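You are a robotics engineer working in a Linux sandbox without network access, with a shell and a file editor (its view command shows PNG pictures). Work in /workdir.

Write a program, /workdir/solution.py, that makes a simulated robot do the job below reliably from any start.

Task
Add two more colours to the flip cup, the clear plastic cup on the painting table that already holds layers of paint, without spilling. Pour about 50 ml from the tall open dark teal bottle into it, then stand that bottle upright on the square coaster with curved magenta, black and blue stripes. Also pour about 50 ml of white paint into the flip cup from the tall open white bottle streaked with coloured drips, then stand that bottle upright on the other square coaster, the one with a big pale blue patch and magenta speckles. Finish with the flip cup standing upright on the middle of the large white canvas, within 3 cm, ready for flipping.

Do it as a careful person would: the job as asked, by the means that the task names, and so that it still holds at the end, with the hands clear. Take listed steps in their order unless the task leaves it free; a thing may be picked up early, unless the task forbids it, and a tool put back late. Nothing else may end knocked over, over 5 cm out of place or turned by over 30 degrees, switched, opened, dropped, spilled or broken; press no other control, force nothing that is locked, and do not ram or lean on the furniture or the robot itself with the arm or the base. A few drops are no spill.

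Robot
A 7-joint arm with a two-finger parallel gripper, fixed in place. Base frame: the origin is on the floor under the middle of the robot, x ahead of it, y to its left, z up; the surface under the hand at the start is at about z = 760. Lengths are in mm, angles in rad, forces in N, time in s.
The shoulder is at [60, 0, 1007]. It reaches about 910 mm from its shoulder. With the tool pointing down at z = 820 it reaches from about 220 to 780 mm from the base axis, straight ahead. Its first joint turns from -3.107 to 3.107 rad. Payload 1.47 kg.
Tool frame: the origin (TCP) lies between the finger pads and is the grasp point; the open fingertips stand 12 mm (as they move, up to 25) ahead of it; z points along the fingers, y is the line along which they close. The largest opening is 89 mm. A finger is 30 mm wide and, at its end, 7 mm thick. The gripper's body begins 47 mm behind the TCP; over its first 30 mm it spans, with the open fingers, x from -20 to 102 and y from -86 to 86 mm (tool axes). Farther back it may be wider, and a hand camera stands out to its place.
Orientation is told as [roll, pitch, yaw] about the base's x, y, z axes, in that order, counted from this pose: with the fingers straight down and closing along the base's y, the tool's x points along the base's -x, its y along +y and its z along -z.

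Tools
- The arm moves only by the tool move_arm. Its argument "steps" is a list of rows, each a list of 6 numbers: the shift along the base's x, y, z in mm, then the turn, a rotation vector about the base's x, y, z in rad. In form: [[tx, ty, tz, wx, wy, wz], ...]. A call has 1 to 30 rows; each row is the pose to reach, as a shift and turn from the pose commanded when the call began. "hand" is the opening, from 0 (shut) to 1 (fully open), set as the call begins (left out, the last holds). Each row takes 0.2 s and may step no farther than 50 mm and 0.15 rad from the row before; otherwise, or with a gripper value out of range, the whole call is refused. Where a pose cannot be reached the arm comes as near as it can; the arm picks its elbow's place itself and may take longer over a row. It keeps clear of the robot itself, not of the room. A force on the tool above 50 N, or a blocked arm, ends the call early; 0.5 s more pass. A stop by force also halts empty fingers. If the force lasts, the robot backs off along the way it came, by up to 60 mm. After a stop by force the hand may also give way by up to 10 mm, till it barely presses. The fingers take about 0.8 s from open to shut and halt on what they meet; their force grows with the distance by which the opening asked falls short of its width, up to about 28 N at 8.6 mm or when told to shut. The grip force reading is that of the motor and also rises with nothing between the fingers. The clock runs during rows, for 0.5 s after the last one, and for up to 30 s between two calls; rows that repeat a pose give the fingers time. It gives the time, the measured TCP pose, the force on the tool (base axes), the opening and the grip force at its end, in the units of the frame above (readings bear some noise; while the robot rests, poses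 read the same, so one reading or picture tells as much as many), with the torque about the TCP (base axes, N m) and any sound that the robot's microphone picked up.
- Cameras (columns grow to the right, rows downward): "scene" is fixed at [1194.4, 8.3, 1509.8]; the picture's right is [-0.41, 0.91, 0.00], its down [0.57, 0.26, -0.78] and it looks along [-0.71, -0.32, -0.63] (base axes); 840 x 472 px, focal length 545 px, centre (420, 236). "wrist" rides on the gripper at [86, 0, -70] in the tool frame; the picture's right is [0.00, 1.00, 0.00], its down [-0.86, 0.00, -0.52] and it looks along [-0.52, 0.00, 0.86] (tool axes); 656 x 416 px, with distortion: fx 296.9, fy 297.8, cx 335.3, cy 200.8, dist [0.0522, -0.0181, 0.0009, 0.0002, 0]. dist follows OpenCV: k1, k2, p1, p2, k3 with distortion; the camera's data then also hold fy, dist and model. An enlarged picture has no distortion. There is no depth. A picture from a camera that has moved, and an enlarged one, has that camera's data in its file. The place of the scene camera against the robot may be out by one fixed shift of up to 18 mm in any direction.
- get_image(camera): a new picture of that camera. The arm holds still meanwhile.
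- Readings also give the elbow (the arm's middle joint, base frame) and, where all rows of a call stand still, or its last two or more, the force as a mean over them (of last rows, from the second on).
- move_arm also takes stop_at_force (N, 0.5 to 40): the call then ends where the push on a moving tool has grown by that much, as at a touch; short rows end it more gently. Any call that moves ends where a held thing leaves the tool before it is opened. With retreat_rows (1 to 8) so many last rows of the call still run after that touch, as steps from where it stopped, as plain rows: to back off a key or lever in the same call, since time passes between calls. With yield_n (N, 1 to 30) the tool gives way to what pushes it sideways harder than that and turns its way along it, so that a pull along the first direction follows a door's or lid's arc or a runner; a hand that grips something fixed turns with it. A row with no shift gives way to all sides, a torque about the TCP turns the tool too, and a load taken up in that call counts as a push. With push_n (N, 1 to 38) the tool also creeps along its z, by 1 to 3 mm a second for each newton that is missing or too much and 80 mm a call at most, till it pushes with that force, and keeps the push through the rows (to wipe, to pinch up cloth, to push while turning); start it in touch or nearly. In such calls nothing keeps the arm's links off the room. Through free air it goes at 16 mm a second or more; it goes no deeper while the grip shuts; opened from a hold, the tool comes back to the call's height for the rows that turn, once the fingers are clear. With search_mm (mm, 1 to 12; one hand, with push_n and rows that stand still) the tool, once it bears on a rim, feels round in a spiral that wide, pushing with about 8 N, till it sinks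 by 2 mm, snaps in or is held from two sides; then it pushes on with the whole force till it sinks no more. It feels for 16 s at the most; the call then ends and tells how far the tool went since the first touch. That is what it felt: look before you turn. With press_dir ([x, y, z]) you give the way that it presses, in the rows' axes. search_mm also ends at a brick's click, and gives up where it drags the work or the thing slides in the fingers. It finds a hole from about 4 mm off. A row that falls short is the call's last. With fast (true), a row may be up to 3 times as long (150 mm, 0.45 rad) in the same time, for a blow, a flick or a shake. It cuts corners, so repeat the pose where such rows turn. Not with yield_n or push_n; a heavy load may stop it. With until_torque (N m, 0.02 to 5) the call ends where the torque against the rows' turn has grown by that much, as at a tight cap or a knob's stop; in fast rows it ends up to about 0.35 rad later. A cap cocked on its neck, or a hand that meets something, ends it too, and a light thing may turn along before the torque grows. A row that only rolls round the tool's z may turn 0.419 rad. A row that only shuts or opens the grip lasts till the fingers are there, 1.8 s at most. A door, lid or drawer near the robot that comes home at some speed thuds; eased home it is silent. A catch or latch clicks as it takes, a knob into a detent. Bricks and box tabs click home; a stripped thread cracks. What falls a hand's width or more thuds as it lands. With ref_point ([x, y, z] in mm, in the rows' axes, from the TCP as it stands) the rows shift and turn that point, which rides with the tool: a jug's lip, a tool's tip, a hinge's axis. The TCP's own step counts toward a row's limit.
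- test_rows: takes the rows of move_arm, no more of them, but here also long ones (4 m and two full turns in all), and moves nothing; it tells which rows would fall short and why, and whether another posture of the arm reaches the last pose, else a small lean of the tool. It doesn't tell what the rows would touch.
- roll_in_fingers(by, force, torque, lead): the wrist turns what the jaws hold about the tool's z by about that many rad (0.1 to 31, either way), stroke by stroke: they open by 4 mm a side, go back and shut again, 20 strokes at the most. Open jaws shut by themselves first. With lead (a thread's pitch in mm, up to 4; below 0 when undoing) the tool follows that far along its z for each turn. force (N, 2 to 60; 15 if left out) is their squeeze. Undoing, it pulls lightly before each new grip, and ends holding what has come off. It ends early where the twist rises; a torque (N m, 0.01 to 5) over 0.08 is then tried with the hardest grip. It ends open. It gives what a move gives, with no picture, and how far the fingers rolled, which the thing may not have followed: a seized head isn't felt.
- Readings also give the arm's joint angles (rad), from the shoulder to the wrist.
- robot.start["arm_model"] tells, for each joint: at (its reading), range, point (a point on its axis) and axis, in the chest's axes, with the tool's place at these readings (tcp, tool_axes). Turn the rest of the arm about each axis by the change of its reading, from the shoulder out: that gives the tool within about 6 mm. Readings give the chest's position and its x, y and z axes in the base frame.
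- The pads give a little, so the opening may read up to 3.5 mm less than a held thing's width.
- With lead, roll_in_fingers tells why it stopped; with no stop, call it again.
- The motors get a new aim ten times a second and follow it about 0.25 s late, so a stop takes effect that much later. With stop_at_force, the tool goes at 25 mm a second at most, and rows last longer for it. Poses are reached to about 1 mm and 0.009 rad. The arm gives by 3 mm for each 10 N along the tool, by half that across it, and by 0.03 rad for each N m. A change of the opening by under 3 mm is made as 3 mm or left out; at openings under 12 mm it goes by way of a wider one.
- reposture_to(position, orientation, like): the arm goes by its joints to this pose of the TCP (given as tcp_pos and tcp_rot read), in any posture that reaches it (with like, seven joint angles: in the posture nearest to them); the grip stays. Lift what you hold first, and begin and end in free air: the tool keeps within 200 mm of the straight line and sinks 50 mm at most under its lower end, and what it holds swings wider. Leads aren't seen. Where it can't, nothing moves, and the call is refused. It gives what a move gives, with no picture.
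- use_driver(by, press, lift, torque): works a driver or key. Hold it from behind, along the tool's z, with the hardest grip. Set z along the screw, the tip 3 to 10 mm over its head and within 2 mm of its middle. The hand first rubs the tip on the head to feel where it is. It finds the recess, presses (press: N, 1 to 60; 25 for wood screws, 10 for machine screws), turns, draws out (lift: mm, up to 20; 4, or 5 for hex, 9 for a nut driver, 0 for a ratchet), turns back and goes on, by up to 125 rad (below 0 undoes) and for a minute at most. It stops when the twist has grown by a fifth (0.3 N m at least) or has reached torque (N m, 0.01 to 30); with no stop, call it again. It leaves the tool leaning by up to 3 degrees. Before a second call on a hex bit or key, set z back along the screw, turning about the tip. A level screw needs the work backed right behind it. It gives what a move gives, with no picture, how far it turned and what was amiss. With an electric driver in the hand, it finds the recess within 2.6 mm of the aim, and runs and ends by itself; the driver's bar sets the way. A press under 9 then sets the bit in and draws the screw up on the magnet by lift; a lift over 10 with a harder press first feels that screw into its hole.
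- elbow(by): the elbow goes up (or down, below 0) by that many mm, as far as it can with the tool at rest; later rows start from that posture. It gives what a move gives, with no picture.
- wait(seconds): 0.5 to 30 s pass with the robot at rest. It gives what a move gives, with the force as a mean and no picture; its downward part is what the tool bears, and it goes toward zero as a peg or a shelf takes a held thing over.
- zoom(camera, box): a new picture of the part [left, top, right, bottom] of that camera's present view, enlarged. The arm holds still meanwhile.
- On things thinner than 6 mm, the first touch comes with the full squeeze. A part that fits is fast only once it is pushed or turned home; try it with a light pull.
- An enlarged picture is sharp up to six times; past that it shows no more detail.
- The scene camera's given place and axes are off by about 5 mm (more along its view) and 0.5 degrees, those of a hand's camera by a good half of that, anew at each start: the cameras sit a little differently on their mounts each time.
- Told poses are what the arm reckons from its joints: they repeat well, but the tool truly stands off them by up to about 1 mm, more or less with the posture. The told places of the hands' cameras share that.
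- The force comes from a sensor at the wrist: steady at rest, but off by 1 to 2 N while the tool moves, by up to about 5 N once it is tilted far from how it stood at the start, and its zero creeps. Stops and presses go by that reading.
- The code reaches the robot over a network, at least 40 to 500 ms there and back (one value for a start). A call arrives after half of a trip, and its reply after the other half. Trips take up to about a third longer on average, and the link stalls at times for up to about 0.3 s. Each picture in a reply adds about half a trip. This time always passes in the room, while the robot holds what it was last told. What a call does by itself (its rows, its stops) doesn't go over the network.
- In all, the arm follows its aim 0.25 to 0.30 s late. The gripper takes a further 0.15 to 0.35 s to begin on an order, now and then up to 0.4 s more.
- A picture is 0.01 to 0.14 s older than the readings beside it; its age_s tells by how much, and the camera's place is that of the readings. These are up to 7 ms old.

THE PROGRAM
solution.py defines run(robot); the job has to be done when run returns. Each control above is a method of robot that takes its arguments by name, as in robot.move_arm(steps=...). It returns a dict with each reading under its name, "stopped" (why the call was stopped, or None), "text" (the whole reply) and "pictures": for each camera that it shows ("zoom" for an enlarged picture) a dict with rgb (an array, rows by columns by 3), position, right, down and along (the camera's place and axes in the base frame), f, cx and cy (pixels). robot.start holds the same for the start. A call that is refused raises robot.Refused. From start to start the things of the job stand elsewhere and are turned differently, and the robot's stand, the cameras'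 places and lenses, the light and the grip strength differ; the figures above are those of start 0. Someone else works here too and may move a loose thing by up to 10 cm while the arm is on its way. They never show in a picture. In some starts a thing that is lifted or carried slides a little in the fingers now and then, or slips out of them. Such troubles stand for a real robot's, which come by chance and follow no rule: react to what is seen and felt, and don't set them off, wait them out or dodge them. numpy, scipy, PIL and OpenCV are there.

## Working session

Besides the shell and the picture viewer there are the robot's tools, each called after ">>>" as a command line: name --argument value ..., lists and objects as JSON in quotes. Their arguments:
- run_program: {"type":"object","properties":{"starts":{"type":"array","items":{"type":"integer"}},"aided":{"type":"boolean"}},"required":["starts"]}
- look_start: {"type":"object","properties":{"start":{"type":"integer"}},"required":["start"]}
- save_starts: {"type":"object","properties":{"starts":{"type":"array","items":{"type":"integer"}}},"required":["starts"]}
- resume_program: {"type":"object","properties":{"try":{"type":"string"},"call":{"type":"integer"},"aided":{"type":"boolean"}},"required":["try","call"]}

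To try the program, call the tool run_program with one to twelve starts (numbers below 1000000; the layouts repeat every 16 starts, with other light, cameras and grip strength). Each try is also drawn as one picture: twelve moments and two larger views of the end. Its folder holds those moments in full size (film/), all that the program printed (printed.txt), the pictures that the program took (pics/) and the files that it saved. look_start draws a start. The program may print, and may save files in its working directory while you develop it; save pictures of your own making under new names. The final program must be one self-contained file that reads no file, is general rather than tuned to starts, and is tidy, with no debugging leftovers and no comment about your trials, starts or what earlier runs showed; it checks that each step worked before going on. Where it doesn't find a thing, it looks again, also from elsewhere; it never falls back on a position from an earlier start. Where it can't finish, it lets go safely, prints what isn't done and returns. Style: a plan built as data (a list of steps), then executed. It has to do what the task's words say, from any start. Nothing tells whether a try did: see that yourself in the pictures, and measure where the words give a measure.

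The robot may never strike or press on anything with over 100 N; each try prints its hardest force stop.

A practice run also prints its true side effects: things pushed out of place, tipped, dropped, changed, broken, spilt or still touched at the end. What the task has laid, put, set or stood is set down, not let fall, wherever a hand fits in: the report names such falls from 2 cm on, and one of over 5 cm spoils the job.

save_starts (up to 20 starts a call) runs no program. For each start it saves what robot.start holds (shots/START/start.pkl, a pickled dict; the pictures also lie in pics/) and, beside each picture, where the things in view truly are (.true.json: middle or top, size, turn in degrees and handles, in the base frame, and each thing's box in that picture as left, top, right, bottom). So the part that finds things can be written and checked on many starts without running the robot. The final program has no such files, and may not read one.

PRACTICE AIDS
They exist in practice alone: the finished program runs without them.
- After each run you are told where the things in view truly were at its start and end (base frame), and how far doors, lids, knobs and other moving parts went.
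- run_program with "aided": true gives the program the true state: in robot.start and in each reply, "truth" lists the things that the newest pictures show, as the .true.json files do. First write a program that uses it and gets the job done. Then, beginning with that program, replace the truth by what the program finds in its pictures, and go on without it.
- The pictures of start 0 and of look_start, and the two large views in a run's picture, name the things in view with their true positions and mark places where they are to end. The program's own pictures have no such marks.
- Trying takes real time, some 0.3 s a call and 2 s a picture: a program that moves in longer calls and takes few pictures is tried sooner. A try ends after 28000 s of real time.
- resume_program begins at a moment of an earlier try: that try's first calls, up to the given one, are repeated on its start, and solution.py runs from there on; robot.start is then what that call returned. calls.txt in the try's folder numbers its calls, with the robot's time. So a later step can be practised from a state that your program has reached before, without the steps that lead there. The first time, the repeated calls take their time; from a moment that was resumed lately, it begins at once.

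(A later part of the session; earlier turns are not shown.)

View /workdir/pics/c0.png

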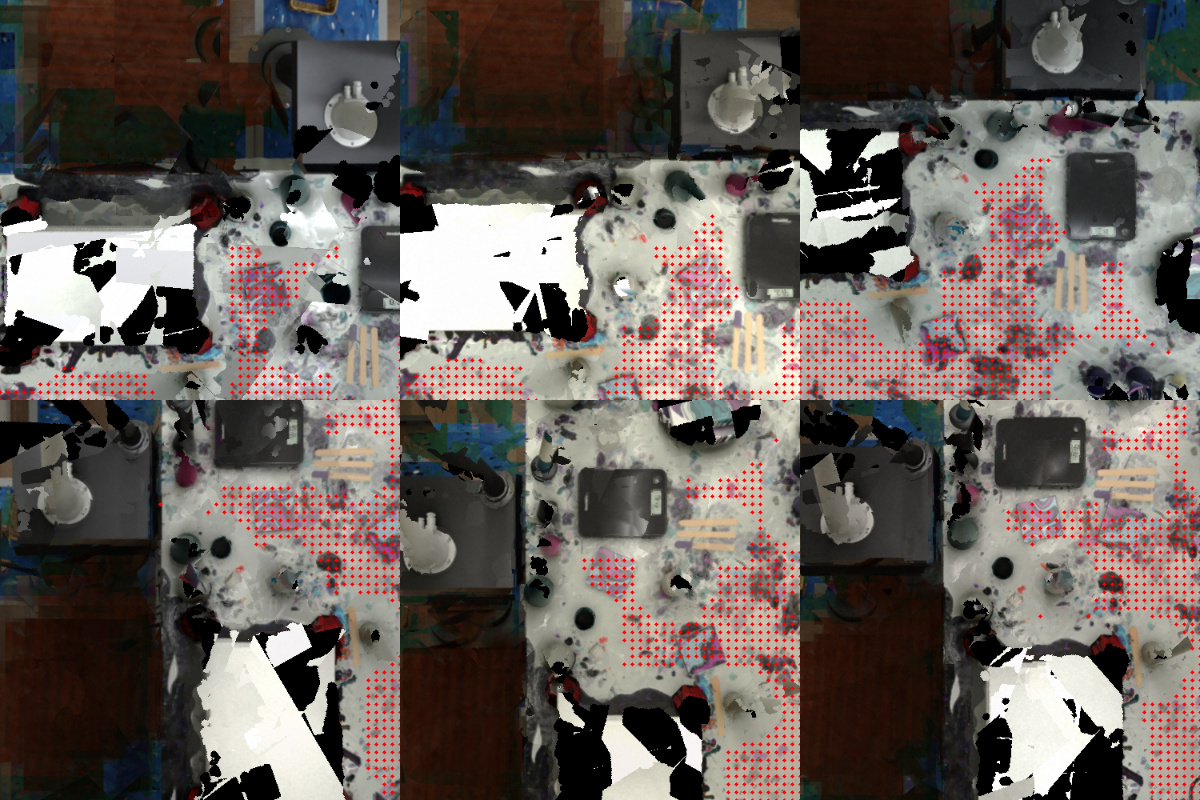

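```bash
cd /workdir && ls && wc -l src/* && cat build.sh && cat src/p0_head.py src/p1_motion.py
```

```text
build.sh
chk.py
data.py
diag.py
ed.py
ikfit.py
kin.py
lev.py
mock.py
mont.py
o1.txt
o2.txt
ov.py
pics
runs
shots
solution.py
src
start0
study.py
t1.py
t10.py
t11.py
t12.py
t13.py
t14.py
t15.py
t16.py
t17.py
t18.py
t19.py
t2.py
t20.py
t3.py
t4.py
t5.py
t6.py
t7.py
t8.py
t9.py
tr.py
util.py
vis.py
    23 src/aid.py
    71 src/dbg.py
    27 src/exp1.py
    38 src/exp2.py
    83 src/exp3.py
    43 src/exp4.py
    24 src/exp5.py
   104 src/p0_head.py
   466 src/p1_motion.py
   138 src/p2_camera.py
    55 src/p2_relief.py
   400 src/p2_vision.py
   121 src/p3_drive.py
   428 src/p4_job.py
  2021 total
#!/bin/bash
# build.sh [dbg]
cd /workdir; python - "$@" <<'PY'
import sys
parts=['p0_head','p1_motion','p2_camera','p2_relief','p2_vision','p3_drive','p4_job']+sys.argv[1:]
s='\n\n\n'.join(open(f'src/{p}.py').read().strip('\n') for p in parts)+'\n'
open('solution.py','w').write(s); compile(s,'solution.py','exec'); print(len(s.splitlines()),'lines')
PY
"""Pour two paints into the flip cup, stand the bottles on their coasters, stand the cup on the canvas.

Lengths are in mm, angles in rad, forces in N, volumes in ml, all in the robot's base frame.
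"""
import contextlib
import itertools
from dataclasses import dataclass, field, replace

import cv2
import numpy as np
from scipy import ndimage, optimize
from scipy.spatial.transform import Rotation, Slerp

TEAL, WHITE, CUP = "teal bottle", "white bottle", "flip cup"
STRIPED, SPECKLED, CANVAS, CLEARING = "striped coaster", "speckled coaster", "canvas", "clear spot"


@dataclass(frozen=True)
class Step:
    action: str
    thing: str = ""
    goal: str = ""
    amount: float = 0.0

    def remedy(self):
        """The steps that lead up to this one again once it has failed and the hand is empty."""
        steps = [Step("survey"), Step("make room"), Step("pick", self.thing), Step("stand", self.thing, self.goal)]
        return steps[:{"survey": 0, "make room": 1, "pick": 2, "pour": 3, "stand": 3, "inspect": 4}[self.action]]

    def __str__(self):
        words = (self.action, self.amount and f"{self.amount:.0f} ml from", self.thing, self.goal and f"-> {self.goal}")
        return " ".join(word for word in words if word)


PLAN = [
    Step("survey"),
    Step("make room"),
    Step("pick", TEAL),
    Step("pour", TEAL, CUP, 50),
    Step("stand", TEAL, STRIPED),
    Step("pick", WHITE),
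    Step("pour", WHITE, CUP, 50),
    Step("stand", WHITE, SPECKLED),
    Step("pick", CUP),
    Step("stand", CUP, CANVAS),
    Step("inspect", TEAL, STRIPED),
    Step("inspect", WHITE, SPECKLED),
    Step("inspect", CUP, CANVAS),
]

TABLE = 760.0
SAFE_HEIGHT, HUB_HEIGHT = TABLE + 310, TABLE + 450
COASTER_SIDE, COASTER_TOP = 100.0, TABLE + 7
LOOK_TILT, LOOK_LIFT, LAST_TILT = 0.6, 150.0, 1.82
PAINT_WEIGHT = 0.0111
UP = np.array([0.0, 0.0, 1.0])
TOOL_DOWN = np.diag([-1.0, 1.0, -1.0])
CAMERA_ON_TOOL = np.array([86.0, 0.0, -70.0])


class Trouble(Exception):
    """A step did not work."""


@dataclass(frozen=True)
class Vessel:
    """A round thing: its outline and its rim as (height, radius), and where it is gripped.

    Its marks are half circles (height, radius, 1 on the near side or -1 on the far one,
    1 where edges run along it or -1 where streaks cross it).
    A bottle's paint reaches its lip at the brim tilt less a share for its weight.
    """
    outline: tuple
    rim: tuple
    grip_height: float
    grip_short: float
    marks: tuple = ()
    brim_tilt: float = 0.0

    @property
    def height(self):
        return self.outline[-1][0]

    @property
    def mouth(self):
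        return self.outline[-1][1]

    def radius(self, height):
        return np.interp(height, *zip(*self.outline))


VESSELS = {
    TEAL: Vessel(((0, 40), (195, 40), (225, 22), (245, 22)), (244.5, 20.2), 160, 8,
                 ((238, 22, 1, 1), (197, 40, 1, 1), (197, 40, -1, 1)), 1.745),
    WHITE: Vessel(((0, 40), (195, 40), (228, 15), (245, 15)), (244.5, 13.5), 160, 8,
                  ((238.5, 15.3, 1, 1), (234.5, 15.3, 1, 1), (222, 21, 1, -1), (209, 30, 1, -1), (197, 40, -1, 1)), 1.82),
    CUP: Vessel(((0, 29), (120, 44), (124, 46.5)), (122.5, 45.5), 68, 14),
}


def cup_volume(level):
    """How much paint fills the cup to a level."""
    low, high = VESSELS[CUP].radius(0), VESSELS[CUP].radius(level)
    return np.pi / 3000 * level * (low ** 2 + low * high + high ** 2)

# ---------------------------------------------------------------- geometry

def turn(vector):
    return Rotation.from_rotvec(vector).as_matrix()


def turn_vector(matrix):
    return Rotation.from_matrix(matrix).as_rotvec()


def heading(angle):
    return np.stack([np.cos(angle), np.sin(angle), np.zeros_like(angle)], -1)


def bearing(vector):
    return np.arctan2(vector[..., 1], vector[..., 0])


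def apart_by(a, b):
    """The level distance between points."""
    return np.hypot(a[..., 0] - b[..., 0], a[..., 1] - b[..., 1])


def pitched(pitch):
    """Tool axes with the fingers along +x, lowered by the pitch, and the camera on top."""
    s, c = np.sin(pitch), np.cos(pitch)
    return np.array([[s, 0, c], [0, -1, 0], [c, 0, -s]])


def pose_axes(pose):
    """A pose is (x, y, z of a vessel's foot, bearing of the fingers, tilt about and across that bearing)."""
    flat = pose.reshape(-1, 6)
    axes = turn(flat[:, 3:4] * UP) @ turn(np.column_stack([flat[:, 4:], np.zeros(len(flat))]))
    return axes.reshape(pose.shape[:-1] + (3, 3))


def upright(foot, facing):
    """Poses of a vessel that stands on a point, one for each bearing of the fingers."""
    pose = np.zeros(np.shape(facing) + (6,))
    pose[..., :3], pose[..., 3] = foot, facing
    return pose


def raised(pose, by):
    return pose + np.multiply.outer(by, (0, 0, 1, 0, 0, 0))


def place_points(origin, axes, points):
    return origin[..., None, :] + points @ np.swapaxes(axes, -1, -2)


def legs(waypoints, counts):
    """Evenly spaced poses along the legs between waypoints, without the first waypoint."""
    parts = [a[..., None, :] + (b - a)[..., None, :] * (np.arange(1, n + 1) / n)[:, None]
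             for a, b, n in zip(waypoints, waypoints[1:], counts)]
    return np.concatenate(parts, -2)


@dataclass
class Grip:
    """The tool's place and axes in the frame of a vessel."""
    name: str
    offset: np.ndarray
    axes: np.ndarray

    @classmethod
    def usual(cls, name):
        vessel = VESSELS[name]
        return cls(name, np.array([-vessel.grip_short, 0.0, vessel.grip_height]), pitched(0.47))

    def tool(self, pose):
        axes = pose_axes(pose)
        return pose[..., :3] + axes @ self.offset, axes @ self.axes

    def pose(self, position, axes):
        """The pose of a nearly upright vessel for a pose of the tool."""
        frame = axes @ self.axes.T
        facing = bearing(frame[:, 0])
        return np.array([*(position - frame @ self.offset), facing, *turn_vector(turn(-facing * UP) @ frame)[:2]])

    def backed_off(self, pose, distance=80.0):
        """The pose moved backwards along the fingers."""
        out = np.array(pose, float)
        out[..., :3] -= distance * self.tool(pose)[1][..., 2]
        return out


class Arm:
    """Kinematics and body of the arm, for many postures at once."""

    HAND = np.array([(0, y * s, z, r) for s in (-1, 1) for y, z, r in
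                     ((44, 2, 11), (46, -20, 12), (58, -42, 12), (72, -64, 14), (20, -70, 30), (14, -110, 37))]
                    + [(x, 44 * s, 6, 9) for s in (-1, 1) for x in (-10, 10)]
                    + [(92, 0, -76, 21), (60, 0, -100, 14), (-42, 0, -96, 25), (0, 0, -150, 48)], float)

    def __init__(self, start):
        model, chest = start["arm_model"], np.array(start["chest position"])
        self.zero, self.limits = np.array(model["at"]), np.array(model["range"])
        self.points, self.tcp = np.array(model["point"]) + chest, np.array(model["tcp"]) + chest
        self.axes = np.array([np.array(a) / np.linalg.norm(a) for a in model["axis"]])
        self.tool_axes = Rotation.from_matrix(np.array(model["tool_axes"]).T).as_matrix()
        self.cross = np.array([np.cross(np.eye(3), a) for a in self.axes])
        self.shoulder = self.points[0]
        self.post = chest[:2] + (-90.0, 175.0)

    def forward(self, q):
        axes, shift = np.tile(np.eye(3), (len(q), 1, 1)), np.zeros((len(q), 3))
        points, lines = [], []
        for i, (point, k) in enumerate(zip(self.points, self.cross)):
            points.append(axes @ point + shift)
            lines.append(axes @ self.axes[i])
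            angle = (q[:, i] - self.zero[i])[:, None, None]
            axes = axes @ (np.eye(3) + np.sin(angle) * k + (1 - np.cos(angle)) * (k @ k))
            shift = points[-1] - axes @ point
        return axes @ self.tcp + shift, axes @ self.tool_axes, np.stack(points, 1), np.stack(lines, 1)

    def follow(self, q, position, axes, rounds=3):
        """The least change of the joints that reaches the tool poses, as the arm itself finds it."""
        for _ in range(rounds):
            tcp, now, points, lines = self.forward(q)
            error = np.concatenate([(position - tcp) / 1000, turn_vector(axes @ np.swapaxes(now, 1, 2))], 1)
            jacobian = np.concatenate([np.cross(lines, (tcp[:, None] - points) / 1000), lines], 2)
            step = (jacobian @ np.linalg.solve(np.swapaxes(jacobian, 1, 2) @ jacobian + 2e-5 * np.eye(6),
                                               error[..., None]))[..., 0]
            step /= np.maximum(1, np.abs(step).max(1, keepdims=True) / 0.5)
            q = np.clip(q + step, *self.limits.T)
        return q, np.abs(error).max(1) < 3e-3

    def links(self, q):
        """Balls that cover the upper arm, the forearm and the wrist: their centres and radii."""
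        _, axes, p, a = self.forward(q)
        upper, fore = p[:, 2] - p[:, 1], a[:, 4]
        balls = [(p[:, 1] + 0.3 * upper + 60 * a[:, 1], 55), (p[:, 1] + 0.55 * upper + 15 * a[:, 1], 55),
                 (p[:, 1] + 0.8 * upper, 55), (p[:, 2], 55), (p[:, 3], 55), (p[:, 3] - 80 * a[:, 3], 52),
                 (p[:, 4] - 280 * fore - 40 * a[:, 3], 55), (p[:, 4] - 225 * fore, 50), (p[:, 4] - 165 * fore, 48),
                 (p[:, 4] - 110 * fore - 35 * a[:, 5], 42), (p[:, 4] - 55 * fore - 60 * a[:, 5], 40),
                 (p[:, 4] - 60 * a[:, 5], 45), (p[:, 4] + 15 * a[:, 5], 48),
                 (p[:, 6] - 85 * axes[..., 2], 46), (p[:, 6] - 42 * axes[..., 2], 46)]
        return np.stack([b[0] for b in balls], 1), np.array([b[1] for b in balls], float)

    def stand_gap(self, points):
        """Distance from the robot's own column and post."""
        column = np.linalg.norm(points - self.shoulder, axis=-1) - 135
        below = np.linalg.norm(points[..., :2] - self.shoulder[:2], axis=-1) - 70
        column = np.where(points[..., 2] < self.shoulder[2], np.minimum(column, below), column)
        return np.minimum(column, self.post_gap(points))

    def post_gap(self, points):
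        """Distance from the post and from a wall behind it, which keeps the arm from winding round it."""
        return np.hypot(np.maximum(0, points[..., 0] - self.post[0]), points[..., 1] - self.post[1]) - 35


# ---------------------------------------------------------------- what is in the way

class Clutter:
    """Distances from everything that stands on the table, given as a map of heights."""

    CELL, LAYERS = 10.0, 42

    def __init__(self, corner, heights):
        self.corner, self.heights = np.append(corner, TABLE), heights
        levels = np.arange(self.LAYERS) * self.CELL
        taken = (heights[..., None] > 12) & (levels <= heights[..., None])
        self.distance = ndimage.distance_transform_edt(~taken, sampling=self.CELL).astype(np.float32)

    def gap(self, points):
        cells = (points.reshape(-1, 3) - self.corner) / self.CELL
        return ndimage.map_coordinates(self.distance, cells.T, order=1, mode="nearest").reshape(points.shape[:-1])


@dataclass
class Layout:
    """Where the things of the job are: a vessel's foot, or the middle of a stand's top."""
    clutter: Clutter
    places: dict = field(default_factory=dict)

    def moved(self, name, place):
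        return replace(self, places={**self.places, name: np.array(place[:3])})

    def gap(self, points, without=None):
        gap = self.clutter.gap(points)
        for name, vessel in VESSELS.items():
            if name != without:
                offset = points - self.places[name]
                out = np.hypot(offset[..., 0], offset[..., 1]) - vessel.radius(offset[..., 2])
                above = offset[..., 2] - vessel.height
                gap = np.minimum(gap, np.where(above > 0, np.hypot(np.maximum(out, 0), above), out))
        return gap


@dataclass
class Anywhere:
    """Stands in for the layout where tall things may be anywhere but right beside the shoulder."""
    shoulder: np.ndarray

    def gap(self, points, without=None):
        return np.maximum(points[..., 2] - (SAFE_HEIGHT - 40), 230 - apart_by(points, self.shoulder))


def vessel_balls(vessel):
    heights = np.arange(35, vessel.height - 10, 32)
    angles = np.arange(6) * np.pi / 3
    body = [(0, 0, h, vessel.radius(h) + 2) for h in heights]
    edges = [((r - 7) * np.cos(a), (r - 7) * np.sin(a), h, 9)
             for h, r in ((9, vessel.radius(0)), (vessel.height - 9, vessel.mouth)) for a in angles]
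    return np.array(body + edges)


# ---------------------------------------------------------------- planning

@dataclass
class Options:
    """Candidate motions: the posture at their end, their cost and what was chosen on the way."""
    q: np.ndarray
    pose: np.ndarray
    cost: np.ndarray
    chosen: dict = field(default_factory=dict)

    def __len__(self):
        return len(self.cost)

    def __getitem__(self, index):
        return Options(self.q[index], self.pose[index], self.cost[index], {k: v[index] for k, v in self.chosen.items()})

    def best(self, count):
        """The cheapest ones, with few from each bearing of the hand so that they stay varied."""
        order = np.argsort(self.cost)
        order = order[np.isfinite(self.cost[order])]
        seen, keep = {}, []
        for i in order:
            key = (round(self.pose[i, 3] / 0.2), round(self.q[i, 6] / 1.0))
            seen[key] = seen.get(key, 0) + 1
            if seen[key] <= 4:
                keep.append(i)
        if not keep:
            raise Trouble("no clear way was found")
        return self[np.array(keep[:count])]

    def choice(self):
        best = self.best(1)
        return {"cost": best.cost[0], **{key: values[0] for key, values in best.chosen.items()}}


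def crowding(gap, wanted, least):
    return np.where(gap < least, np.inf, np.maximum(0, 1 - gap / wanted) ** 2)


class Planner:
    """Tries many random motions against the arm's model and the layout, and keeps the roomiest."""

    def __init__(self, arm):
        self.arm, self.anywhere = arm, Anywhere(arm.shoulder)
        self.rng, self.effort = np.random.default_rng(0), 0

    def hand_room(self, position, axes, layout, without=None):
        hand = place_points(position, axes, Arm.HAND[:, :3])
        room = np.minimum(layout.gap(hand, without), hand[..., 2] - TABLE)
        return (np.minimum(room, self.arm.stand_gap(hand) - 15) - Arm.HAND[:, 3]).min(-1)

    def hand_cost(self, poses, grip, layout, loaded):
        room = self.hand_room(*grip.tool(poses), layout, grip.name)
        if loaded:
            balls = vessel_balls(VESSELS[grip.name])
            body = place_points(poses[..., :3], pose_axes(poses), balls[:, :3])
            gap = np.minimum(layout.gap(body, grip.name), self.arm.stand_gap(body) - 15) - balls[:, 3]
            room = np.minimum(room, gap.min(-1))
        return crowding(room, 45, -2)

    def arm_cost(self, q, layout):
        centres, radii = self.arm.links(q)
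        room = np.minimum(layout.gap(centres), centres[..., 2] - TABLE)
        room = np.minimum(room, self.arm.post_gap(centres))
        room[:, 8:] = np.minimum(room[:, 8:], self.arm.stand_gap(centres[:, 8:]))
        travel = np.minimum(q - self.arm.limits[:, 0], self.arm.limits[:, 1] - q).min(1)
        folded = np.minimum(2.75 - q[:, 3], 2.95 - q[:, 5])
        return (2 * crowding((room - radii).min(1), 70, 6) + crowding(travel, 0.5, 0.12)
                + crowding(folded, 0.35, 0) + crowding(q[:, 3], 0.9, 0.55))

    def track(self, options, poses, grip, layout, loaded):
        """The options carried on through their rows of poses."""
        q, cost = options.q.copy(), options.cost.copy()
        for k in range(poses.shape[1]):
            live = np.flatnonzero(np.isfinite(cost))
            cost[live] += self.hand_cost(poses[live, k], grip, layout, loaded)
        for k in range(poses.shape[1]):
            live = np.flatnonzero(np.isfinite(cost))
            if not len(live):
                break
            new, reached = self.arm.follow(q[live], *grip.tool(poses[live, k]))
            jump = np.abs(new - q[live]).max(1)
            cost[live] += np.where(reached & (jump < 0.45), 4 * jump ** 2 + self.arm_cost(new, layout), np.inf)
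            q[live] = new
        return Options(q, poses[:, -1], cost, dict(options.chosen))

    def aloft_cost(self, q):
        """The cost of postures with the empty hand high over the table."""
        room = self.hand_room(*self.arm.forward(q)[:2], self.anywhere)
        return self.arm_cost(q, self.anywhere) + 2 * crowding(room, 80, 5)

    def postures(self, position, axes):
        """A random posture for each tool pose, and whether it is a sound one."""
        low, high = (-0.6, -0.3, -0.8, 0.9, -1.6, 0.0, -2.6), (0.6, 0.8, 0.8, 2.0, 1.6, 2.4, 2.6)
        q = self.rng.uniform(low, high, (len(position), 7))
        q[:, 0] += bearing(position - self.arm.shoulder)
        q, reached = self.arm.follow(q, position, axes, 25)
        return q, reached & (np.abs(q[:, 2]) < 1.3) & (np.abs(q[:, 4]) < 2.2) & (q[:, 1] > -0.9)

    def lookout(self, now, place, facing, pitch):
        """A roomy posture that has the hand's camera about at a place and facing about one way."""
        strays = self.rng.normal(0, 1, (500, 3)) * self.rng.uniform(0, 1, (500, 1))
        axes = turn((facing + 0.6 * strays[:, 2:]) * UP) @ pitched(pitch)
        q, sound = self.postures(place + strays * (70, 70, 0) - axes @ CAMERA_ON_TOOL, axes)
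        cost = 3 * self.aloft_cost(q) + (strays ** 2).sum(1) + 0.3 * np.linalg.norm(q - now, axis=1)
        return Options(q, upright(place, np.zeros(len(q))), np.where(sound, cost, np.inf), {"q": q}).choice()["q"]

    def transit(self, start, end):
        """Postures on a roomy way by the joints from one posture high over the table to another."""
        fewest = int(np.abs(end - start).max() / 1.2) + 1
        for pieces, worst in ((fewest, 4.0), (fewest + 1, 8.0), (fewest + 2, np.inf)):
            parts = np.linspace(0, 1, pieces + 1)[:, None, None]
            bends = self.rng.normal(0, 1, (300, 7)) * self.rng.uniform(0, 0.5, (300, 1))
            ways = start + parts * (end - start) + np.sin(np.pi * parts) * bends
            cost = self.aloft_cost(legs(ways, (6,) * pieces).reshape(-1, 7)).reshape(300, -1)
            cost = cost.mean(1) + cost.max(1) + np.linalg.norm(bends, axis=1)
            if cost.min() < worst:
                return ways[1:, cost.argmin()]
        raise Trouble("no clear way was found over the table")

    def hubs(self, poses, grip):
        """The poses raised till the tool is high over the table, and shifted at random toward or from the robot."""
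        position = grip.tool(poses)[0]
        hubs = raised(poses, HUB_HEIGHT - position[:, 2])
        hubs[:, :3] += heading(bearing(position - self.arm.shoulder)) * self.rng.uniform(-170, 90, (len(poses), 1))
        return hubs

    def rise(self, q, position, axes):
        """A place high over the table to which the empty hand can be taken as it is turned."""
        grip, poses = Grip("", np.zeros(3), axes), upright(position, np.zeros(100))
        hubs = self.hubs(poses, grip)
        options = Options(np.tile(q, (100, 1)), poses, apart_by(hubs, poses) / 100, {"hub": hubs[:, :3]})
        return self.track(options, legs([poses, hubs], (4,)), grip, self.anywhere, False).choice()["hub"]

    def spread(self, options):
        options = options.best(40)
        return options[self.rng.integers(len(options), size=self.effort)]

    def pick(self, grip, layout):
        """Postures over a vessel from which the open hand can be brought down and slid around it."""
        pose = upright(layout.places[grip.name], self.rng.uniform(-np.pi, np.pi, self.effort))
        before = grip.backed_off(pose)
        above = raised(before, SAFE_HEIGHT - grip.tool(before)[0][:, 2])
        route = [self.hubs(above, grip), above, before, pose]
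        q, sound = self.postures(*grip.tool(route[0]))
        options = Options(q, route[0], np.where(sound, self.aloft_cost(q), np.inf), {"q": q, "pick": np.stack(route, 1)})
        return self.track(options, legs(route, (4, 5, 4)), grip, layout, False)

    def confirms(self, q, route, grip, layout):
        """Whether the empty hand can take a route from the posture that the arm really has."""
        options = Options(q[None], route[:1], np.zeros(1))
        return np.isfinite(self.track(options, legs(route, (4, 5, 4))[None], grip, layout, False).cost[0])

    def carry(self, options, key, goal, grip, layout):
        """Routes up to a random height, by a random point between, and down to the goal."""
        count, start = len(options), options.pose
        lift = TABLE + self.rng.choice((45.0, 150.0, 275.0), count, p=(0.4, 0.35, 0.25))
        top, over = (raised(pose, np.maximum(0, lift - pose[:, 2])) for pose in (start, goal))
        via = top + (over - top) * self.rng.uniform(0.25, 0.75, (count, 1))
        via[:, :2] += self.rng.normal(0, 1, (count, 2)) * self.rng.choice((10, 50, 110), (count, 1))
        via[:, 2] = np.maximum(top[:, 2], over[:, 2])
        via[:, 3] = top[:, 3] + (over[:, 3] - top[:, 3]) * self.rng.uniform(0.1, 0.9, count)
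        route = [start, top, via, over, goal]
        options = self.track(options, legs(route, (4, 13, 13, 4)), grip, layout, True)
        options.cost += np.linalg.norm(np.diff(np.stack(route)[..., :3], axis=0), axis=2).sum(0) / 250
        options.chosen[key] = np.stack(route, 1)
        return options

    @staticmethod
    def style_cost(style):
        """A bottle is best tipped low, and across the fingers, where its weight cannot swing it in them."""
        return (style[:, 3] - 45) / 65 + 30 * np.cos(style[:, 1]) ** 2

    def pour_styles(self, cup, grip, layout, count):
        """Random styles of pouring into a cup, each tried from a usual posture."""
        outward = bearing(cup - self.arm.shoulder)
        style = np.column_stack([outward + self.rng.uniform(-2.2, 2.2, count),
                                 self.rng.choice((-1, 1), count) * self.rng.uniform(1.25, 1.75, count),
                                 self.rng.choice((LOOK_LIFT, 275.0), count), self.rng.choice((45.0, 110.0), count)])
        poses = pouring_poses(VESSELS[grip.name], cup, style[:, None], np.linspace(0, LAST_TILT, 13))
        q = (outward, 0.3, 0, 1.4, 0, 0.6, 0) + (style[:, :1] - outward) * (0, 0, 0, 0, -0.3, 0, 0.8)
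        q, reached = self.arm.follow(q, *grip.tool(poses[:, 0]), 15)
        options = Options(q, poses[:, 0], np.where(reached, self.style_cost(style), np.inf), {"pour": style})
        return self.track(options, poses, grip, layout, True)

    def cramping(self, cup, bottles, layout):
        """How cramped it is at worst to pour into a cup there from bottles that are then put in given places."""
        layout, worst = layout.moved(CUP, cup), 0.0
        for name, place in bottles.items():
            worst = max(worst, np.sort(self.pour_styles(cup, Grip.usual(name), layout, 700).cost)[4])
            layout = layout.moved(name, place)
        return worst

    def pour(self, options, cup, grip, layout):
        """Ways to bring the held bottle over the cup and tip it all the way."""
        options, count = self.spread(options), self.effort
        style = self.rng.choice(self.pour_styles(cup, grip, layout, count).best(150).chosen["pour"], count)
        laps = (options.pose[:, 3] - bearing(cup - self.arm.shoulder)) / (2 * np.pi) + self.rng.normal(0, 0.1, count)
        style[:, 0] += 2 * np.pi * np.round(laps)
        poses = pouring_poses(VESSELS[grip.name], cup, style[:, None], np.linspace(0, LAST_TILT, 13))
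        options.chosen["pour"] = style
        options = self.carry(options, "to cup", poses[:, 0], grip, layout)
        options.cost = self.track(options, poses[:, 1:], grip, layout, True).cost + self.style_cost(style)
        return options

    def stand(self, options, spot, grip, layout):
        """Ways to carry the held vessel to a spot, set it down and draw the hand back and up."""
        options, count = self.spread(options), self.effort
        facing = bearing(spot - self.arm.shoulder) + self.rng.normal(0, 1, count) * self.rng.choice((0.4, 1.5), count)
        facing = options.pose[:, 3] + (facing - options.pose[:, 3] + np.pi) % (2 * np.pi) - np.pi
        down = upright(spot, facing)
        goal = raised(down, 25)
        options = self.carry(options, "to stand", goal, grip, layout)
        after = grip.backed_off(down)
        above = raised(after, SAFE_HEIGHT - grip.tool(after)[0][:, 2])
        above[:, :3] -= 30 * heading(facing)
        options.chosen["leave"] = np.stack([down, after, above], 1)
        return self.track(options, legs([goal, down, after, above], (1, 3, 5)), grip, layout.moved(grip.name, spot), False)

    def plan(self, actions, q, pose, grip, layout):
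        """The best way through a chain of actions on one vessel, each given with the place that it leads to."""
        ways = []
        for self.effort, good_enough in ((1500, 11), (4000, 20), (10000, np.inf)):
            with contextlib.suppress(Trouble):
                options = Options(q[None], pose[None], np.zeros(1))
                for action, place in actions:
                    options = self.pick(grip, layout) if action == "pick" else getattr(self, action)(options, place, grip, layout)
                ways = sorted(ways + [options.choice()], key=lambda way: way["cost"])
            if ways and ways[0]["cost"] < good_enough:
                return ways[0]
        raise Trouble(f"no clear way was found for the {grip.name}")


def pouring_poses(vessel, cup, style, tilt):
    """The bottle's pose at a tilt: its lip over the cup, its body clear of the rim and the table.

    The style is the bearing of the fingers, the way of the pour from that bearing,
    and how high the bottle's foot is kept at first and at last.
    """
    facing, way, first, last, tilt = np.broadcast_arrays(*np.moveaxis(style, -1, 0), tilt)
    short, clearance = 14.0, 18.0
    heights = np.linspace(vessel.height - 110, vessel.height, 23)
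    radii = vessel.radius(heights) + 12 * (np.abs(heights - vessel.grip_height) < 25)
    s, c = np.sin(tilt)[..., None], np.cos(tilt)[..., None]
    ahead = (heights - vessel.height) * s + (radii - vessel.mouth) * c - short
    rise = (heights - vessel.height) * c - (radii - vessel.mouth) * s
    outside = np.maximum(0, -ahead - VESSELS[CUP].mouth)
    over_rim = np.sqrt(np.maximum(0, clearance ** 2 - outside ** 2)) - 3 * np.maximum(0, outside - clearance) - rise
    stage = np.clip(tilt / LOOK_TILT - 1, -1, 1)
    lift = LOOK_LIFT + np.abs(stage) * (np.where(stage < 0, first, last) - LOOK_LIFT)
    over_table = lift + vessel.height * np.cos(tilt) + (vessel.radius(0) - vessel.mouth) * np.sin(tilt)
    pose = upright(cup - short * heading(facing + way), facing)
    pose[..., 2] = np.maximum(cup[2] + VESSELS[CUP].height + over_rim.max(-1), TABLE + over_table)
    pose[..., 4], pose[..., 5] = -tilt * np.sin(way), tilt * np.cos(way)
    lip = vessel.mouth * heading(way) + vessel.height * UP
    pose[..., :3] -= (pose_axes(pose) @ lip[..., None])[..., 0]
    return pose
```

```bash
cd /workdir && cat src/p4_job.py
```

```text
# ---------------------------------------------------------------- the job

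STATIONS = ([(390, 1330, 1.12, np.radians(-60 + 24 * k), 0.55 * (-1) ** k) for k in range(6)]
            + [(650, 1310, 0.85, np.radians(55 - 22 * k), -0.45 * (-1) ** k) for k in range(6)])
OFF_CENTRE = {STRIPED: 16.0, SPECKLED: 16.0, CANVAS: 20.0, CLEARING: np.inf}
MOVED = 15.0


@dataclass
class Load:
    """What the hand holds, and the pose that it was taken from."""
    hold: Hold
    grip: Grip
    origin: np.ndarray
    width: float
    weight: float = 0.0


class Job:
    """The actions of the plan, and what is known about the table."""

    def __init__(self, robot):
        self.driver = Driver(robot)
        self.eyes = Eyes(robot, self.driver.tool())
        self.arm = Arm(robot.start)
        self.planner = Planner(self.arm)
        self.layout, self.stands, self.clearings = None, {}, None
        self.load, self.poured = None, {TEAL: 0.0, WHITE: 0.0}

    # moving

    def move(self, poses, grip, **pace):
        self.driver.go(*grip.tool(np.reshape(poses, (-1, 6))), **pace)

    def pose(self):
        return self.load.grip.pose(*self.driver.aim)

    def carry(self, route):
        self.move(legs(route, (10,) * (len(route) - 1)), self.load.grip)

    def plan(self, step, later):
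        """A way to do a step that leaves a way to do the next ones with the same vessel."""
        steps = [step, *itertools.takewhile(lambda other: other.action in ("pour", "stand"), later)]
        places = {CUP: self.layout.places[CUP], **{name: stand.pose[:3] for name, stand in self.stands.items()}}
        grip = self.load.grip if self.load else Grip.usual(step.thing)
        return self.planner.plan([(each.action, places.get(each.goal)) for each in steps],
                                 self.driver.q, grip.pose(*self.driver.aim), grip, self.layout)

    def rise(self):
        """Takes the empty hand straight up, then high over the table."""
        if self.driver.aim[0][2] < SAFE_HEIGHT - 5:
            self.driver.shift((SAFE_HEIGHT - self.driver.aim[0][2]) * UP)
        if self.driver.aim[0][2] < HUB_HEIGHT - 40:
            self.driver.shift(self.planner.rise(self.driver.q, *self.driver.aim) - self.driver.aim[0])

    def travel(self, q):
        way = self.planner.transit(self.driver.q, q)
        for posture, position, axes in zip(way, *self.arm.forward(way)[:2]):
            self.driver.reposture(position, axes, posture)

    # looking

    def look_from(self, radius, height, pitch, outward, yaw):
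        """Two raw views side by side from high over the table."""
        outward = min(outward, bearing(self.arm.post - self.arm.shoulder[:2]) - 0.3)
        place = np.append(self.arm.shoulder[:2], height) + radius * heading(outward)
        self.travel(self.planner.lookout(self.driver.q, place, outward + yaw, pitch))
        first, (position, axes) = self.eyes.raw(), self.driver.aim
        sides = np.array([50, -50])[:, None] * axes[:, 1]
        postures, reached = self.arm.follow(np.tile(self.driver.q, (2, 1)), position + sides, np.array([axes, axes]))
        self.driver.shift(sides[np.where(reached, self.planner.aloft_cost(postures), np.inf).argmin()])
        return [first, self.eyes.raw()]

    def sight(self, view, open_to=None):
        """A view less what the held vessel hides."""
        open_to = np.ones(view.image.shape[:2], np.float32) if open_to is None else open_to
        if self.load:
            position, axes = self.driver.aim
            frame = axes @ self.load.grip.axes.T
            open_to = without_vessel(open_to, view.within(position - frame @ self.load.grip.offset, frame), self.load.grip.name)
        return Sight(view, open_to)

    def wrist_sight(self):
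        """A new view from the hand, which also tells how what it holds has slid in the fingers."""
        view = self.eyes.wrist()
        if self.load:
            if self.driver.width < self.load.width - 8:
                raise Trouble(f"the {self.load.grip.name} has left the fingers")
            self.load.grip = self.load.hold.measure(self.eyes.in_hand(view))
        return self.sight(view, self.eyes.past_fingers)

    def find(self, name, sights):
        score, foot = find_again(name, sights, self.layout, 0.08)
        if score < SEEN:
            raise Trouble(f"the {name} is not seen standing where it should")
        self.layout = self.layout.moved(name, foot)
        return foot

    def glance(self, names):
        """Looks from afar whether someone has moved any of these vessels."""
        for name in names:
            if not self.load or name != self.load.grip.name:
                last = self.layout.places[name]
                sight = self.sight(self.eyes.scene(last + 0.8 * VESSELS[name].height * UP))
                score, foot = find_again(name, [sight], self.layout, 0.2)
                if score > SEEN + 0.1 and apart_by(foot, last) > MOVED:
                    self.layout = self.layout.moved(name, foot)

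    def follow(self, goal, sights):
        """The middle of a stand, as these sights and the scene camera show it."""
        stand = self.stands[goal]
        stand.follow(sights + [self.sight(self.eyes.scene(stand.pose[:3]))])
        return stand.pose[:3]

    def verify(self, step, sights):
        off = apart_by(self.find(step.thing, sights), self.follow(step.goal, sights))
        if off > OFF_CENTRE[step.goal]:
            raise Trouble(f"the {step.thing} stands {off:.0f} mm off the middle of the {step.goal}")

    def learn(self, survey):
        """Takes in what a survey shows; tells what it lacks."""
        places = {}
        for name in VESSELS:
            score, foot = find_again(name, survey.sights, self.layout, 0.08) if self.layout else (0.0, None)
            foot = foot if score > SEEN else survey.vessel(name, places.values())
            if foot is not None:
                places[name] = foot
        if not self.layout:
            found = {**survey.coasters(), CANVAS: survey.canvas()}
            self.stands.update({name: stand for name, stand in found.items() if stand})
        missing = [name for name in (*VESSELS, STRIPED, SPECKLED, CANVAS) if name not in {**places, **self.stands}]
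        if not missing:
            flat = {name: self.stands[name].pose[:3] for name in (STRIPED, SPECKLED)}
            self.layout = Layout(survey.clutter({**flat, **places}, self.stands[CANVAS], self.arm), places)
            self.clearings = survey.clearings()
        return missing

    # gripping

    def approach(self, route, grip):
        """Brings the open hand around a vessel, looking as it goes; backs out if the vessel turns out to be elsewhere."""
        hub, above, before, pose = route
        stops = [above, *legs([above, before], (int((above[2] - before[2]) / 70) + 1,)), grip.backed_off(pose, 50)]
        shift, gone = np.zeros(6), [hub]
        for stop in stops:
            self.move(stop + shift, grip)
            gone.append(stop + shift)
            shift[:3] = self.find(grip.name, [self.wrist_sight()]) - pose[:3]
            if np.linalg.norm(shift) > MOVED:
                self.move(gone[::-1], grip)
                return False
        self.move([stops[-1] + shift, pose + shift], grip, step=10)
        return True

    def close(self, name):
        """Shuts the fingers on a bottle, or little by little on the thin cup."""
        for width in (79, 76, 73, 70, 67) if name == CUP else (0,):
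            self.driver.hand(width, 5 if width else 8)
            if self.driver.reading["grasp_force"] > 9 and max(66, width + 1) < self.driver.width < 84:
                return
        self.release()
        raise Trouble(f"the fingers did not close on the {name}")

    def lower(self):
        """Lowers the held vessel till it meets something, and meets it again at the same height."""
        (position, axes), touched = self.driver.aim, np.inf
        for _ in range(5):
            if not self.driver.glide((position - 45 * UP)[None], axes[None], step=3, stop_at_force=2):
                break
            if touched - self.driver.aim[0][2] < 1.5:
                return
            touched = self.driver.aim[0][2]
        raise Trouble(f"nothing was felt under the {self.load.grip.name}")

    def release(self):
        """Opens the hand and draws it back."""
        if self.load:
            self.layout = self.layout.moved(self.load.grip.name, self.standing_place())
        self.load = None
        self.driver.hand(Driver.OPEN)
        self.driver.shift(-80 * self.driver.aim[1][:, 2])

    def standing_place(self):
        """Where the held vessel's foot is, at the height of the surface nearest to it."""
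        foot = self.pose()[:3]
        tops = np.array([TABLE] + [stand.pose[2] for stand in self.stands.values() if apart_by(stand.pose, foot) < 150])
        return np.append(foot[:2], tops[np.abs(tops - foot[2]).argmin()])

    def let_go(self):
        """Puts what is held back where it came from, and takes the hand clear."""
        if self.load and self.driver.width > self.load.width - 8:
            pose, origin = self.pose(), self.load.origin
            try:
                route = self.planner.plan([("stand", origin[:3])], self.driver.q, pose, self.load.grip, self.layout)["to stand"]
            except Trouble:
                origin[3] = pose[3] + (origin[3] - pose[3] + np.pi) % (2 * np.pi) - np.pi
                route = [pose, raised(pose, max(0, SAFE_HEIGHT - 35 - pose[2])), raised(origin, 275), raised(origin, 25)]
            with contextlib.suppress(Trouble):
                self.carry(route)
            with contextlib.suppress(Trouble):
                self.lower()
        if self.load:
            self.release()
        self.rise()

    # the actions

    def survey(self, _step, _later):
        self.rise()
        views, missing = [], ["table"]
        for fan in (1.0, -1.4):
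            for radius, height, pitch, offset, yaw in STATIONS:
                outward = bearing(self.eyes.whole_scene.hit(UP, TABLE) - self.arm.shoulder) + fan * offset
                with contextlib.suppress(Trouble):
                    views += self.look_from(radius, height, pitch, outward, yaw)
            if len(views) >= len(STATIONS):
                missing = self.learn(Survey(self.eyes.calibrate(views), self.eyes.past_fingers))
            if not missing:
                return
        raise Trouble("not found: " + ", ".join(missing))

    def make_room(self, _step, later):
        """Further steps that shift the cup, if there would be too little room to pour into it where it stands."""
        bottles = {pour.thing: self.stands[stand.goal].pose[:3] for pour, stand in zip(later, later[1:]) if pour.action == "pour"}
        cup = self.layout.places[CUP]
        here = self.planner.cramping(cup, bottles, self.layout)
        if here < 7 or any(step.goal == CLEARING for step in later):
            return []
        taken = [self.layout.places[TEAL], self.layout.places[WHITE], self.stands[STRIPED].pose, self.stands[SPECKLED].pose]
        spots = self.clearings[np.min([apart_by(self.clearings, place) for place in taken], 0) > 125]
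        spots = peaks(spots, -apart_by(spots, cup), 45, 24)
        costs = [self.planner.cramping(spot, bottles, self.layout) + apart_by(spot, cup) / 250 for spot in spots]
        if min(costs, default=np.inf) >= here - 1:
            return []
        self.stands[CLEARING] = Stand(np.append(spots[np.argmin(costs)], 0))
        return [Step("pick", CUP), Step("stand", CUP, CLEARING)]

    def pick(self, step, later):
        grip = Grip.usual(step.thing)
        for _ in range(4):
            self.rise()
            self.glance(VESSELS)
            way = self.plan(step, later)
            self.travel(way["q"])
            if self.planner.confirms(self.driver.q, way["pick"], grip, self.layout) and self.approach(way["pick"], grip):
                break
        else:
            raise Trouble(f"the hand did not get around the {step.thing}")
        empty = self.driver.weigh(1)
        self.close(step.thing)
        hold = Hold(grip, self.eyes.in_hand(self.eyes.wrist()))
        self.load = Load(hold, grip, grip.pose(*self.driver.aim), self.driver.width)
        self.move(raised(self.pose(), 20), grip, step=8)
        self.load.weight = self.driver.weigh(1) - empty
        if self.load.weight < 1:
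            raise Trouble(f"the {step.thing} does not hang in the fingers")

    def pour(self, step, later):
        for _ in range(5):
            self.wrist_sight()
            self.glance(VESSELS)
            way = self.plan(step, later)
            self.carry(way["to cup"])
            if Pouring(self, way["pour"]).run(step.amount):
                return
        raise Trouble(f"the {CUP} did not stay under the {step.thing}")

    def stand(self, step, _later):
        for _ in range(5):
            sight = self.wrist_sight()
            self.glance(VESSELS)
            spot = self.follow(step.goal, [sight]).copy()
            way = self.plan(step, [])
            route = way["to stand"]
            for part in (route[:-1], route[-2:]):
                self.carry(part)
                if apart_by(self.follow(step.goal, [self.wrist_sight()]), spot) > 6:
                    break
            else:
                break
        else:
            raise Trouble(f"the {step.goal} did not stay in place")
        self.move(route[-1], self.load.grip)
        self.lower()
        self.release()
        sights = [self.wrist_sight()]
        self.driver.shift(way["leave"][2, :3] - way["leave"][1, :3])
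        self.verify(step, sights + [self.wrist_sight()])

    def inspect(self, step, _later):
        self.rise()
        place = self.layout.places[step.thing]
        radius = np.clip(apart_by(place, self.arm.shoulder) - 150, 390, 650)
        views = self.look_from(radius, 1310, 0.85, bearing(place - self.arm.shoulder), 0.0)
        self.verify(step, [self.sight(view.corrected(self.eyes.errors["wrist"]), self.eyes.past_fingers) for view in views])


def trend(times, values, expected):
    """The slope of a few noisy readings, drawn toward the expected one where they span little time."""
    spread = np.subtract(times, np.mean(times))
    return (spread @ values + 0.2 * expected) / (spread @ spread + 0.2)


class Pouring:
    """Tips the held bottle over the cup. The flow is followed by the bottle's weight, the result read off the cup."""

    NUDGE, BACK, TILT_PER_NEWTON = 0.016, 0.12, 0.042
    SHORTFALL = 7.0

    def __init__(self, job, style):
        self.job, self.driver, self.load, self.style = job, job.driver, job.load, style
        self.name, self.cup = job.load.grip.name, job.layout.places[CUP]
        self.angle, self.rate = VESSELS[self.name].brim_tilt - self.TILT_PER_NEWTON * self.load.weight - 0.08, 0.0

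    def tilt(self):
        return np.arccos(np.clip(self.driver.aim[1][2] @ self.load.grip.axes[2], -1, 1))

    def tools(self, tilts):
        return self.load.grip.tool(pouring_poses(VESSELS[self.name], self.cup, self.style, np.asarray(tilts)))

    def tip(self, tilt):
        self.driver.go(*self.tools(np.linspace(self.tilt(), tilt, 20)))

    def nudge(self, tilts):
        stopped = self.driver.send(*self.tools(tilts))
        if stopped:
            raise Trouble(f"the {self.name} was held up while pouring: {stopped}")

    def cup_moved(self):
        return apart_by(self.job.layout.places[CUP], self.cup) > MOVED

    def look(self):
        """Finds the cup again from the hand and tells how much it holds; NaN if that does not show."""
        job = self.job
        self.tip(LOOK_TILT)
        self.driver.weigh(3)
        sight = job.wrist_sight()
        foot = find_paint(sight, job.layout.places[CUP])[2]
        score, level, foot = paint_level([job.sight(job.eyes.close_up("wrist", sight.view, foot + 85 * UP))], foot)
        if score < 0.35:
            job.find(CUP, [sight, job.sight(job.eyes.scene(self.cup + 100 * UP))])
            return np.nan
        job.layout = job.layout.moved(CUP, foot)
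        return cup_volume(level)

    def cut_off(self, seconds):
        """Stays at the pouring tilt for so long, then tips back to stop the flow."""
        self.nudge([self.angle] * int(max(0, seconds) / 0.2 + 0.5) + [self.angle - self.BACK])
        self.driver.weigh(2)

    def dose(self, wanted, rough):
        """Tips the bottle on in small steps till paint runs, and back as it has lost the wanted amount; gives that loss.

        The force reading jumps whenever the arm moves, so only its change at rest counts, and the rates of flow
        before and after a step stand in for the time between. That is unsure for a slow flow, so a rough dose ends early.
        """
        if wanted < 3.5 * self.rate:
            self.cut_off(0.2 + wanted / self.rate)
            return wanted
        self.nudge(np.linspace(self.tilt(), self.angle, 4)[1:])
        lost, since = 0.0, self.driver.clock - 0.6
        while self.angle < LAST_TILT:
            times, amounts, before = [], [], self.rate
            while len(times) < 3 or times[-1] - times[0] < 2.2 or self.rate > 1.2:
                period = -self.driver.clock
                amounts.append(-self.driver.weigh(0.5) / PAINT_WEIGHT)
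                times.append(self.driver.clock)
                period += times[-1]
                span = int(4 / period) + 2
                first, self.rate = (trend(times[part], amounts[part], before) for part in (slice(span), slice(-span, None)))
                now = lost + (before + first) / 2 * (times[0] - since) + amounts[-1] - amounts[0]
                spare = (wanted - now - rough * 70 / max(self.rate, 4)) / max(self.rate, 1) - period - 0.15
                if spare < period:
                    self.cut_off(spare)
                    return now + self.rate * (period + 0.15 + max(0, spare))
            lost, since = now if now > 8 else max(0, now - 1), times[-1]
            self.angle += self.NUDGE
            self.nudge([self.angle])
        return lost

    def run(self, amount):
        """Pours what is still to be poured and brings the bottle upright; tells whether the cup stayed for it."""
        poured = self.job.poured
        try:
            held = self.look()
            for attempt in range(5):
                if poured[self.name] > amount - self.SHORTFALL:
                    return True
                if self.cup_moved():
                    return False
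                self.cup = self.job.layout.places[CUP]
                self.tip(self.angle - self.BACK)
                self.job.wrist_sight()
                self.job.glance([CUP])
                if self.cup_moved():
                    return False
                felt = self.dose(amount - poured[self.name], rough=not attempt)
                poured[self.name] += felt
                before, held = held, self.look()
                if np.isfinite(held - before):
                    poured[self.name] += held - before - felt
                self.angle = min(LAST_TILT - self.NUDGE, self.angle + (amount - poured[self.name]) / 2000)
            if poured[self.name] > amount - 2 * self.SHORTFALL:
                return True
            raise Trouble(f"only {poured[self.name]:.0f} ml came out of the {self.name}")
        finally:
            self.tip(0.0)


def run(robot):
    job, todo, setbacks = Job(robot), list(PLAN), 0
    while todo and setbacks < 5:
        step = todo[0]
        try:
            todo[:1] = getattr(job, step.action.replace(" ", "_"))(step, todo[1:]) or []
            print(f"done: {step}")
        except (Trouble, robot.Refused) as trouble:
            print(f"failed: {step}: {trouble}")
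            setbacks += 1
            todo[:0] = step.remedy()
            try:
                job.let_go()
            except (Trouble, robot.Refused) as more_trouble:
                print(f"could not let go and get clear: {more_trouble}")
                break
    if todo:
        print("not done:", "; ".join(str(step) for step in todo))
```

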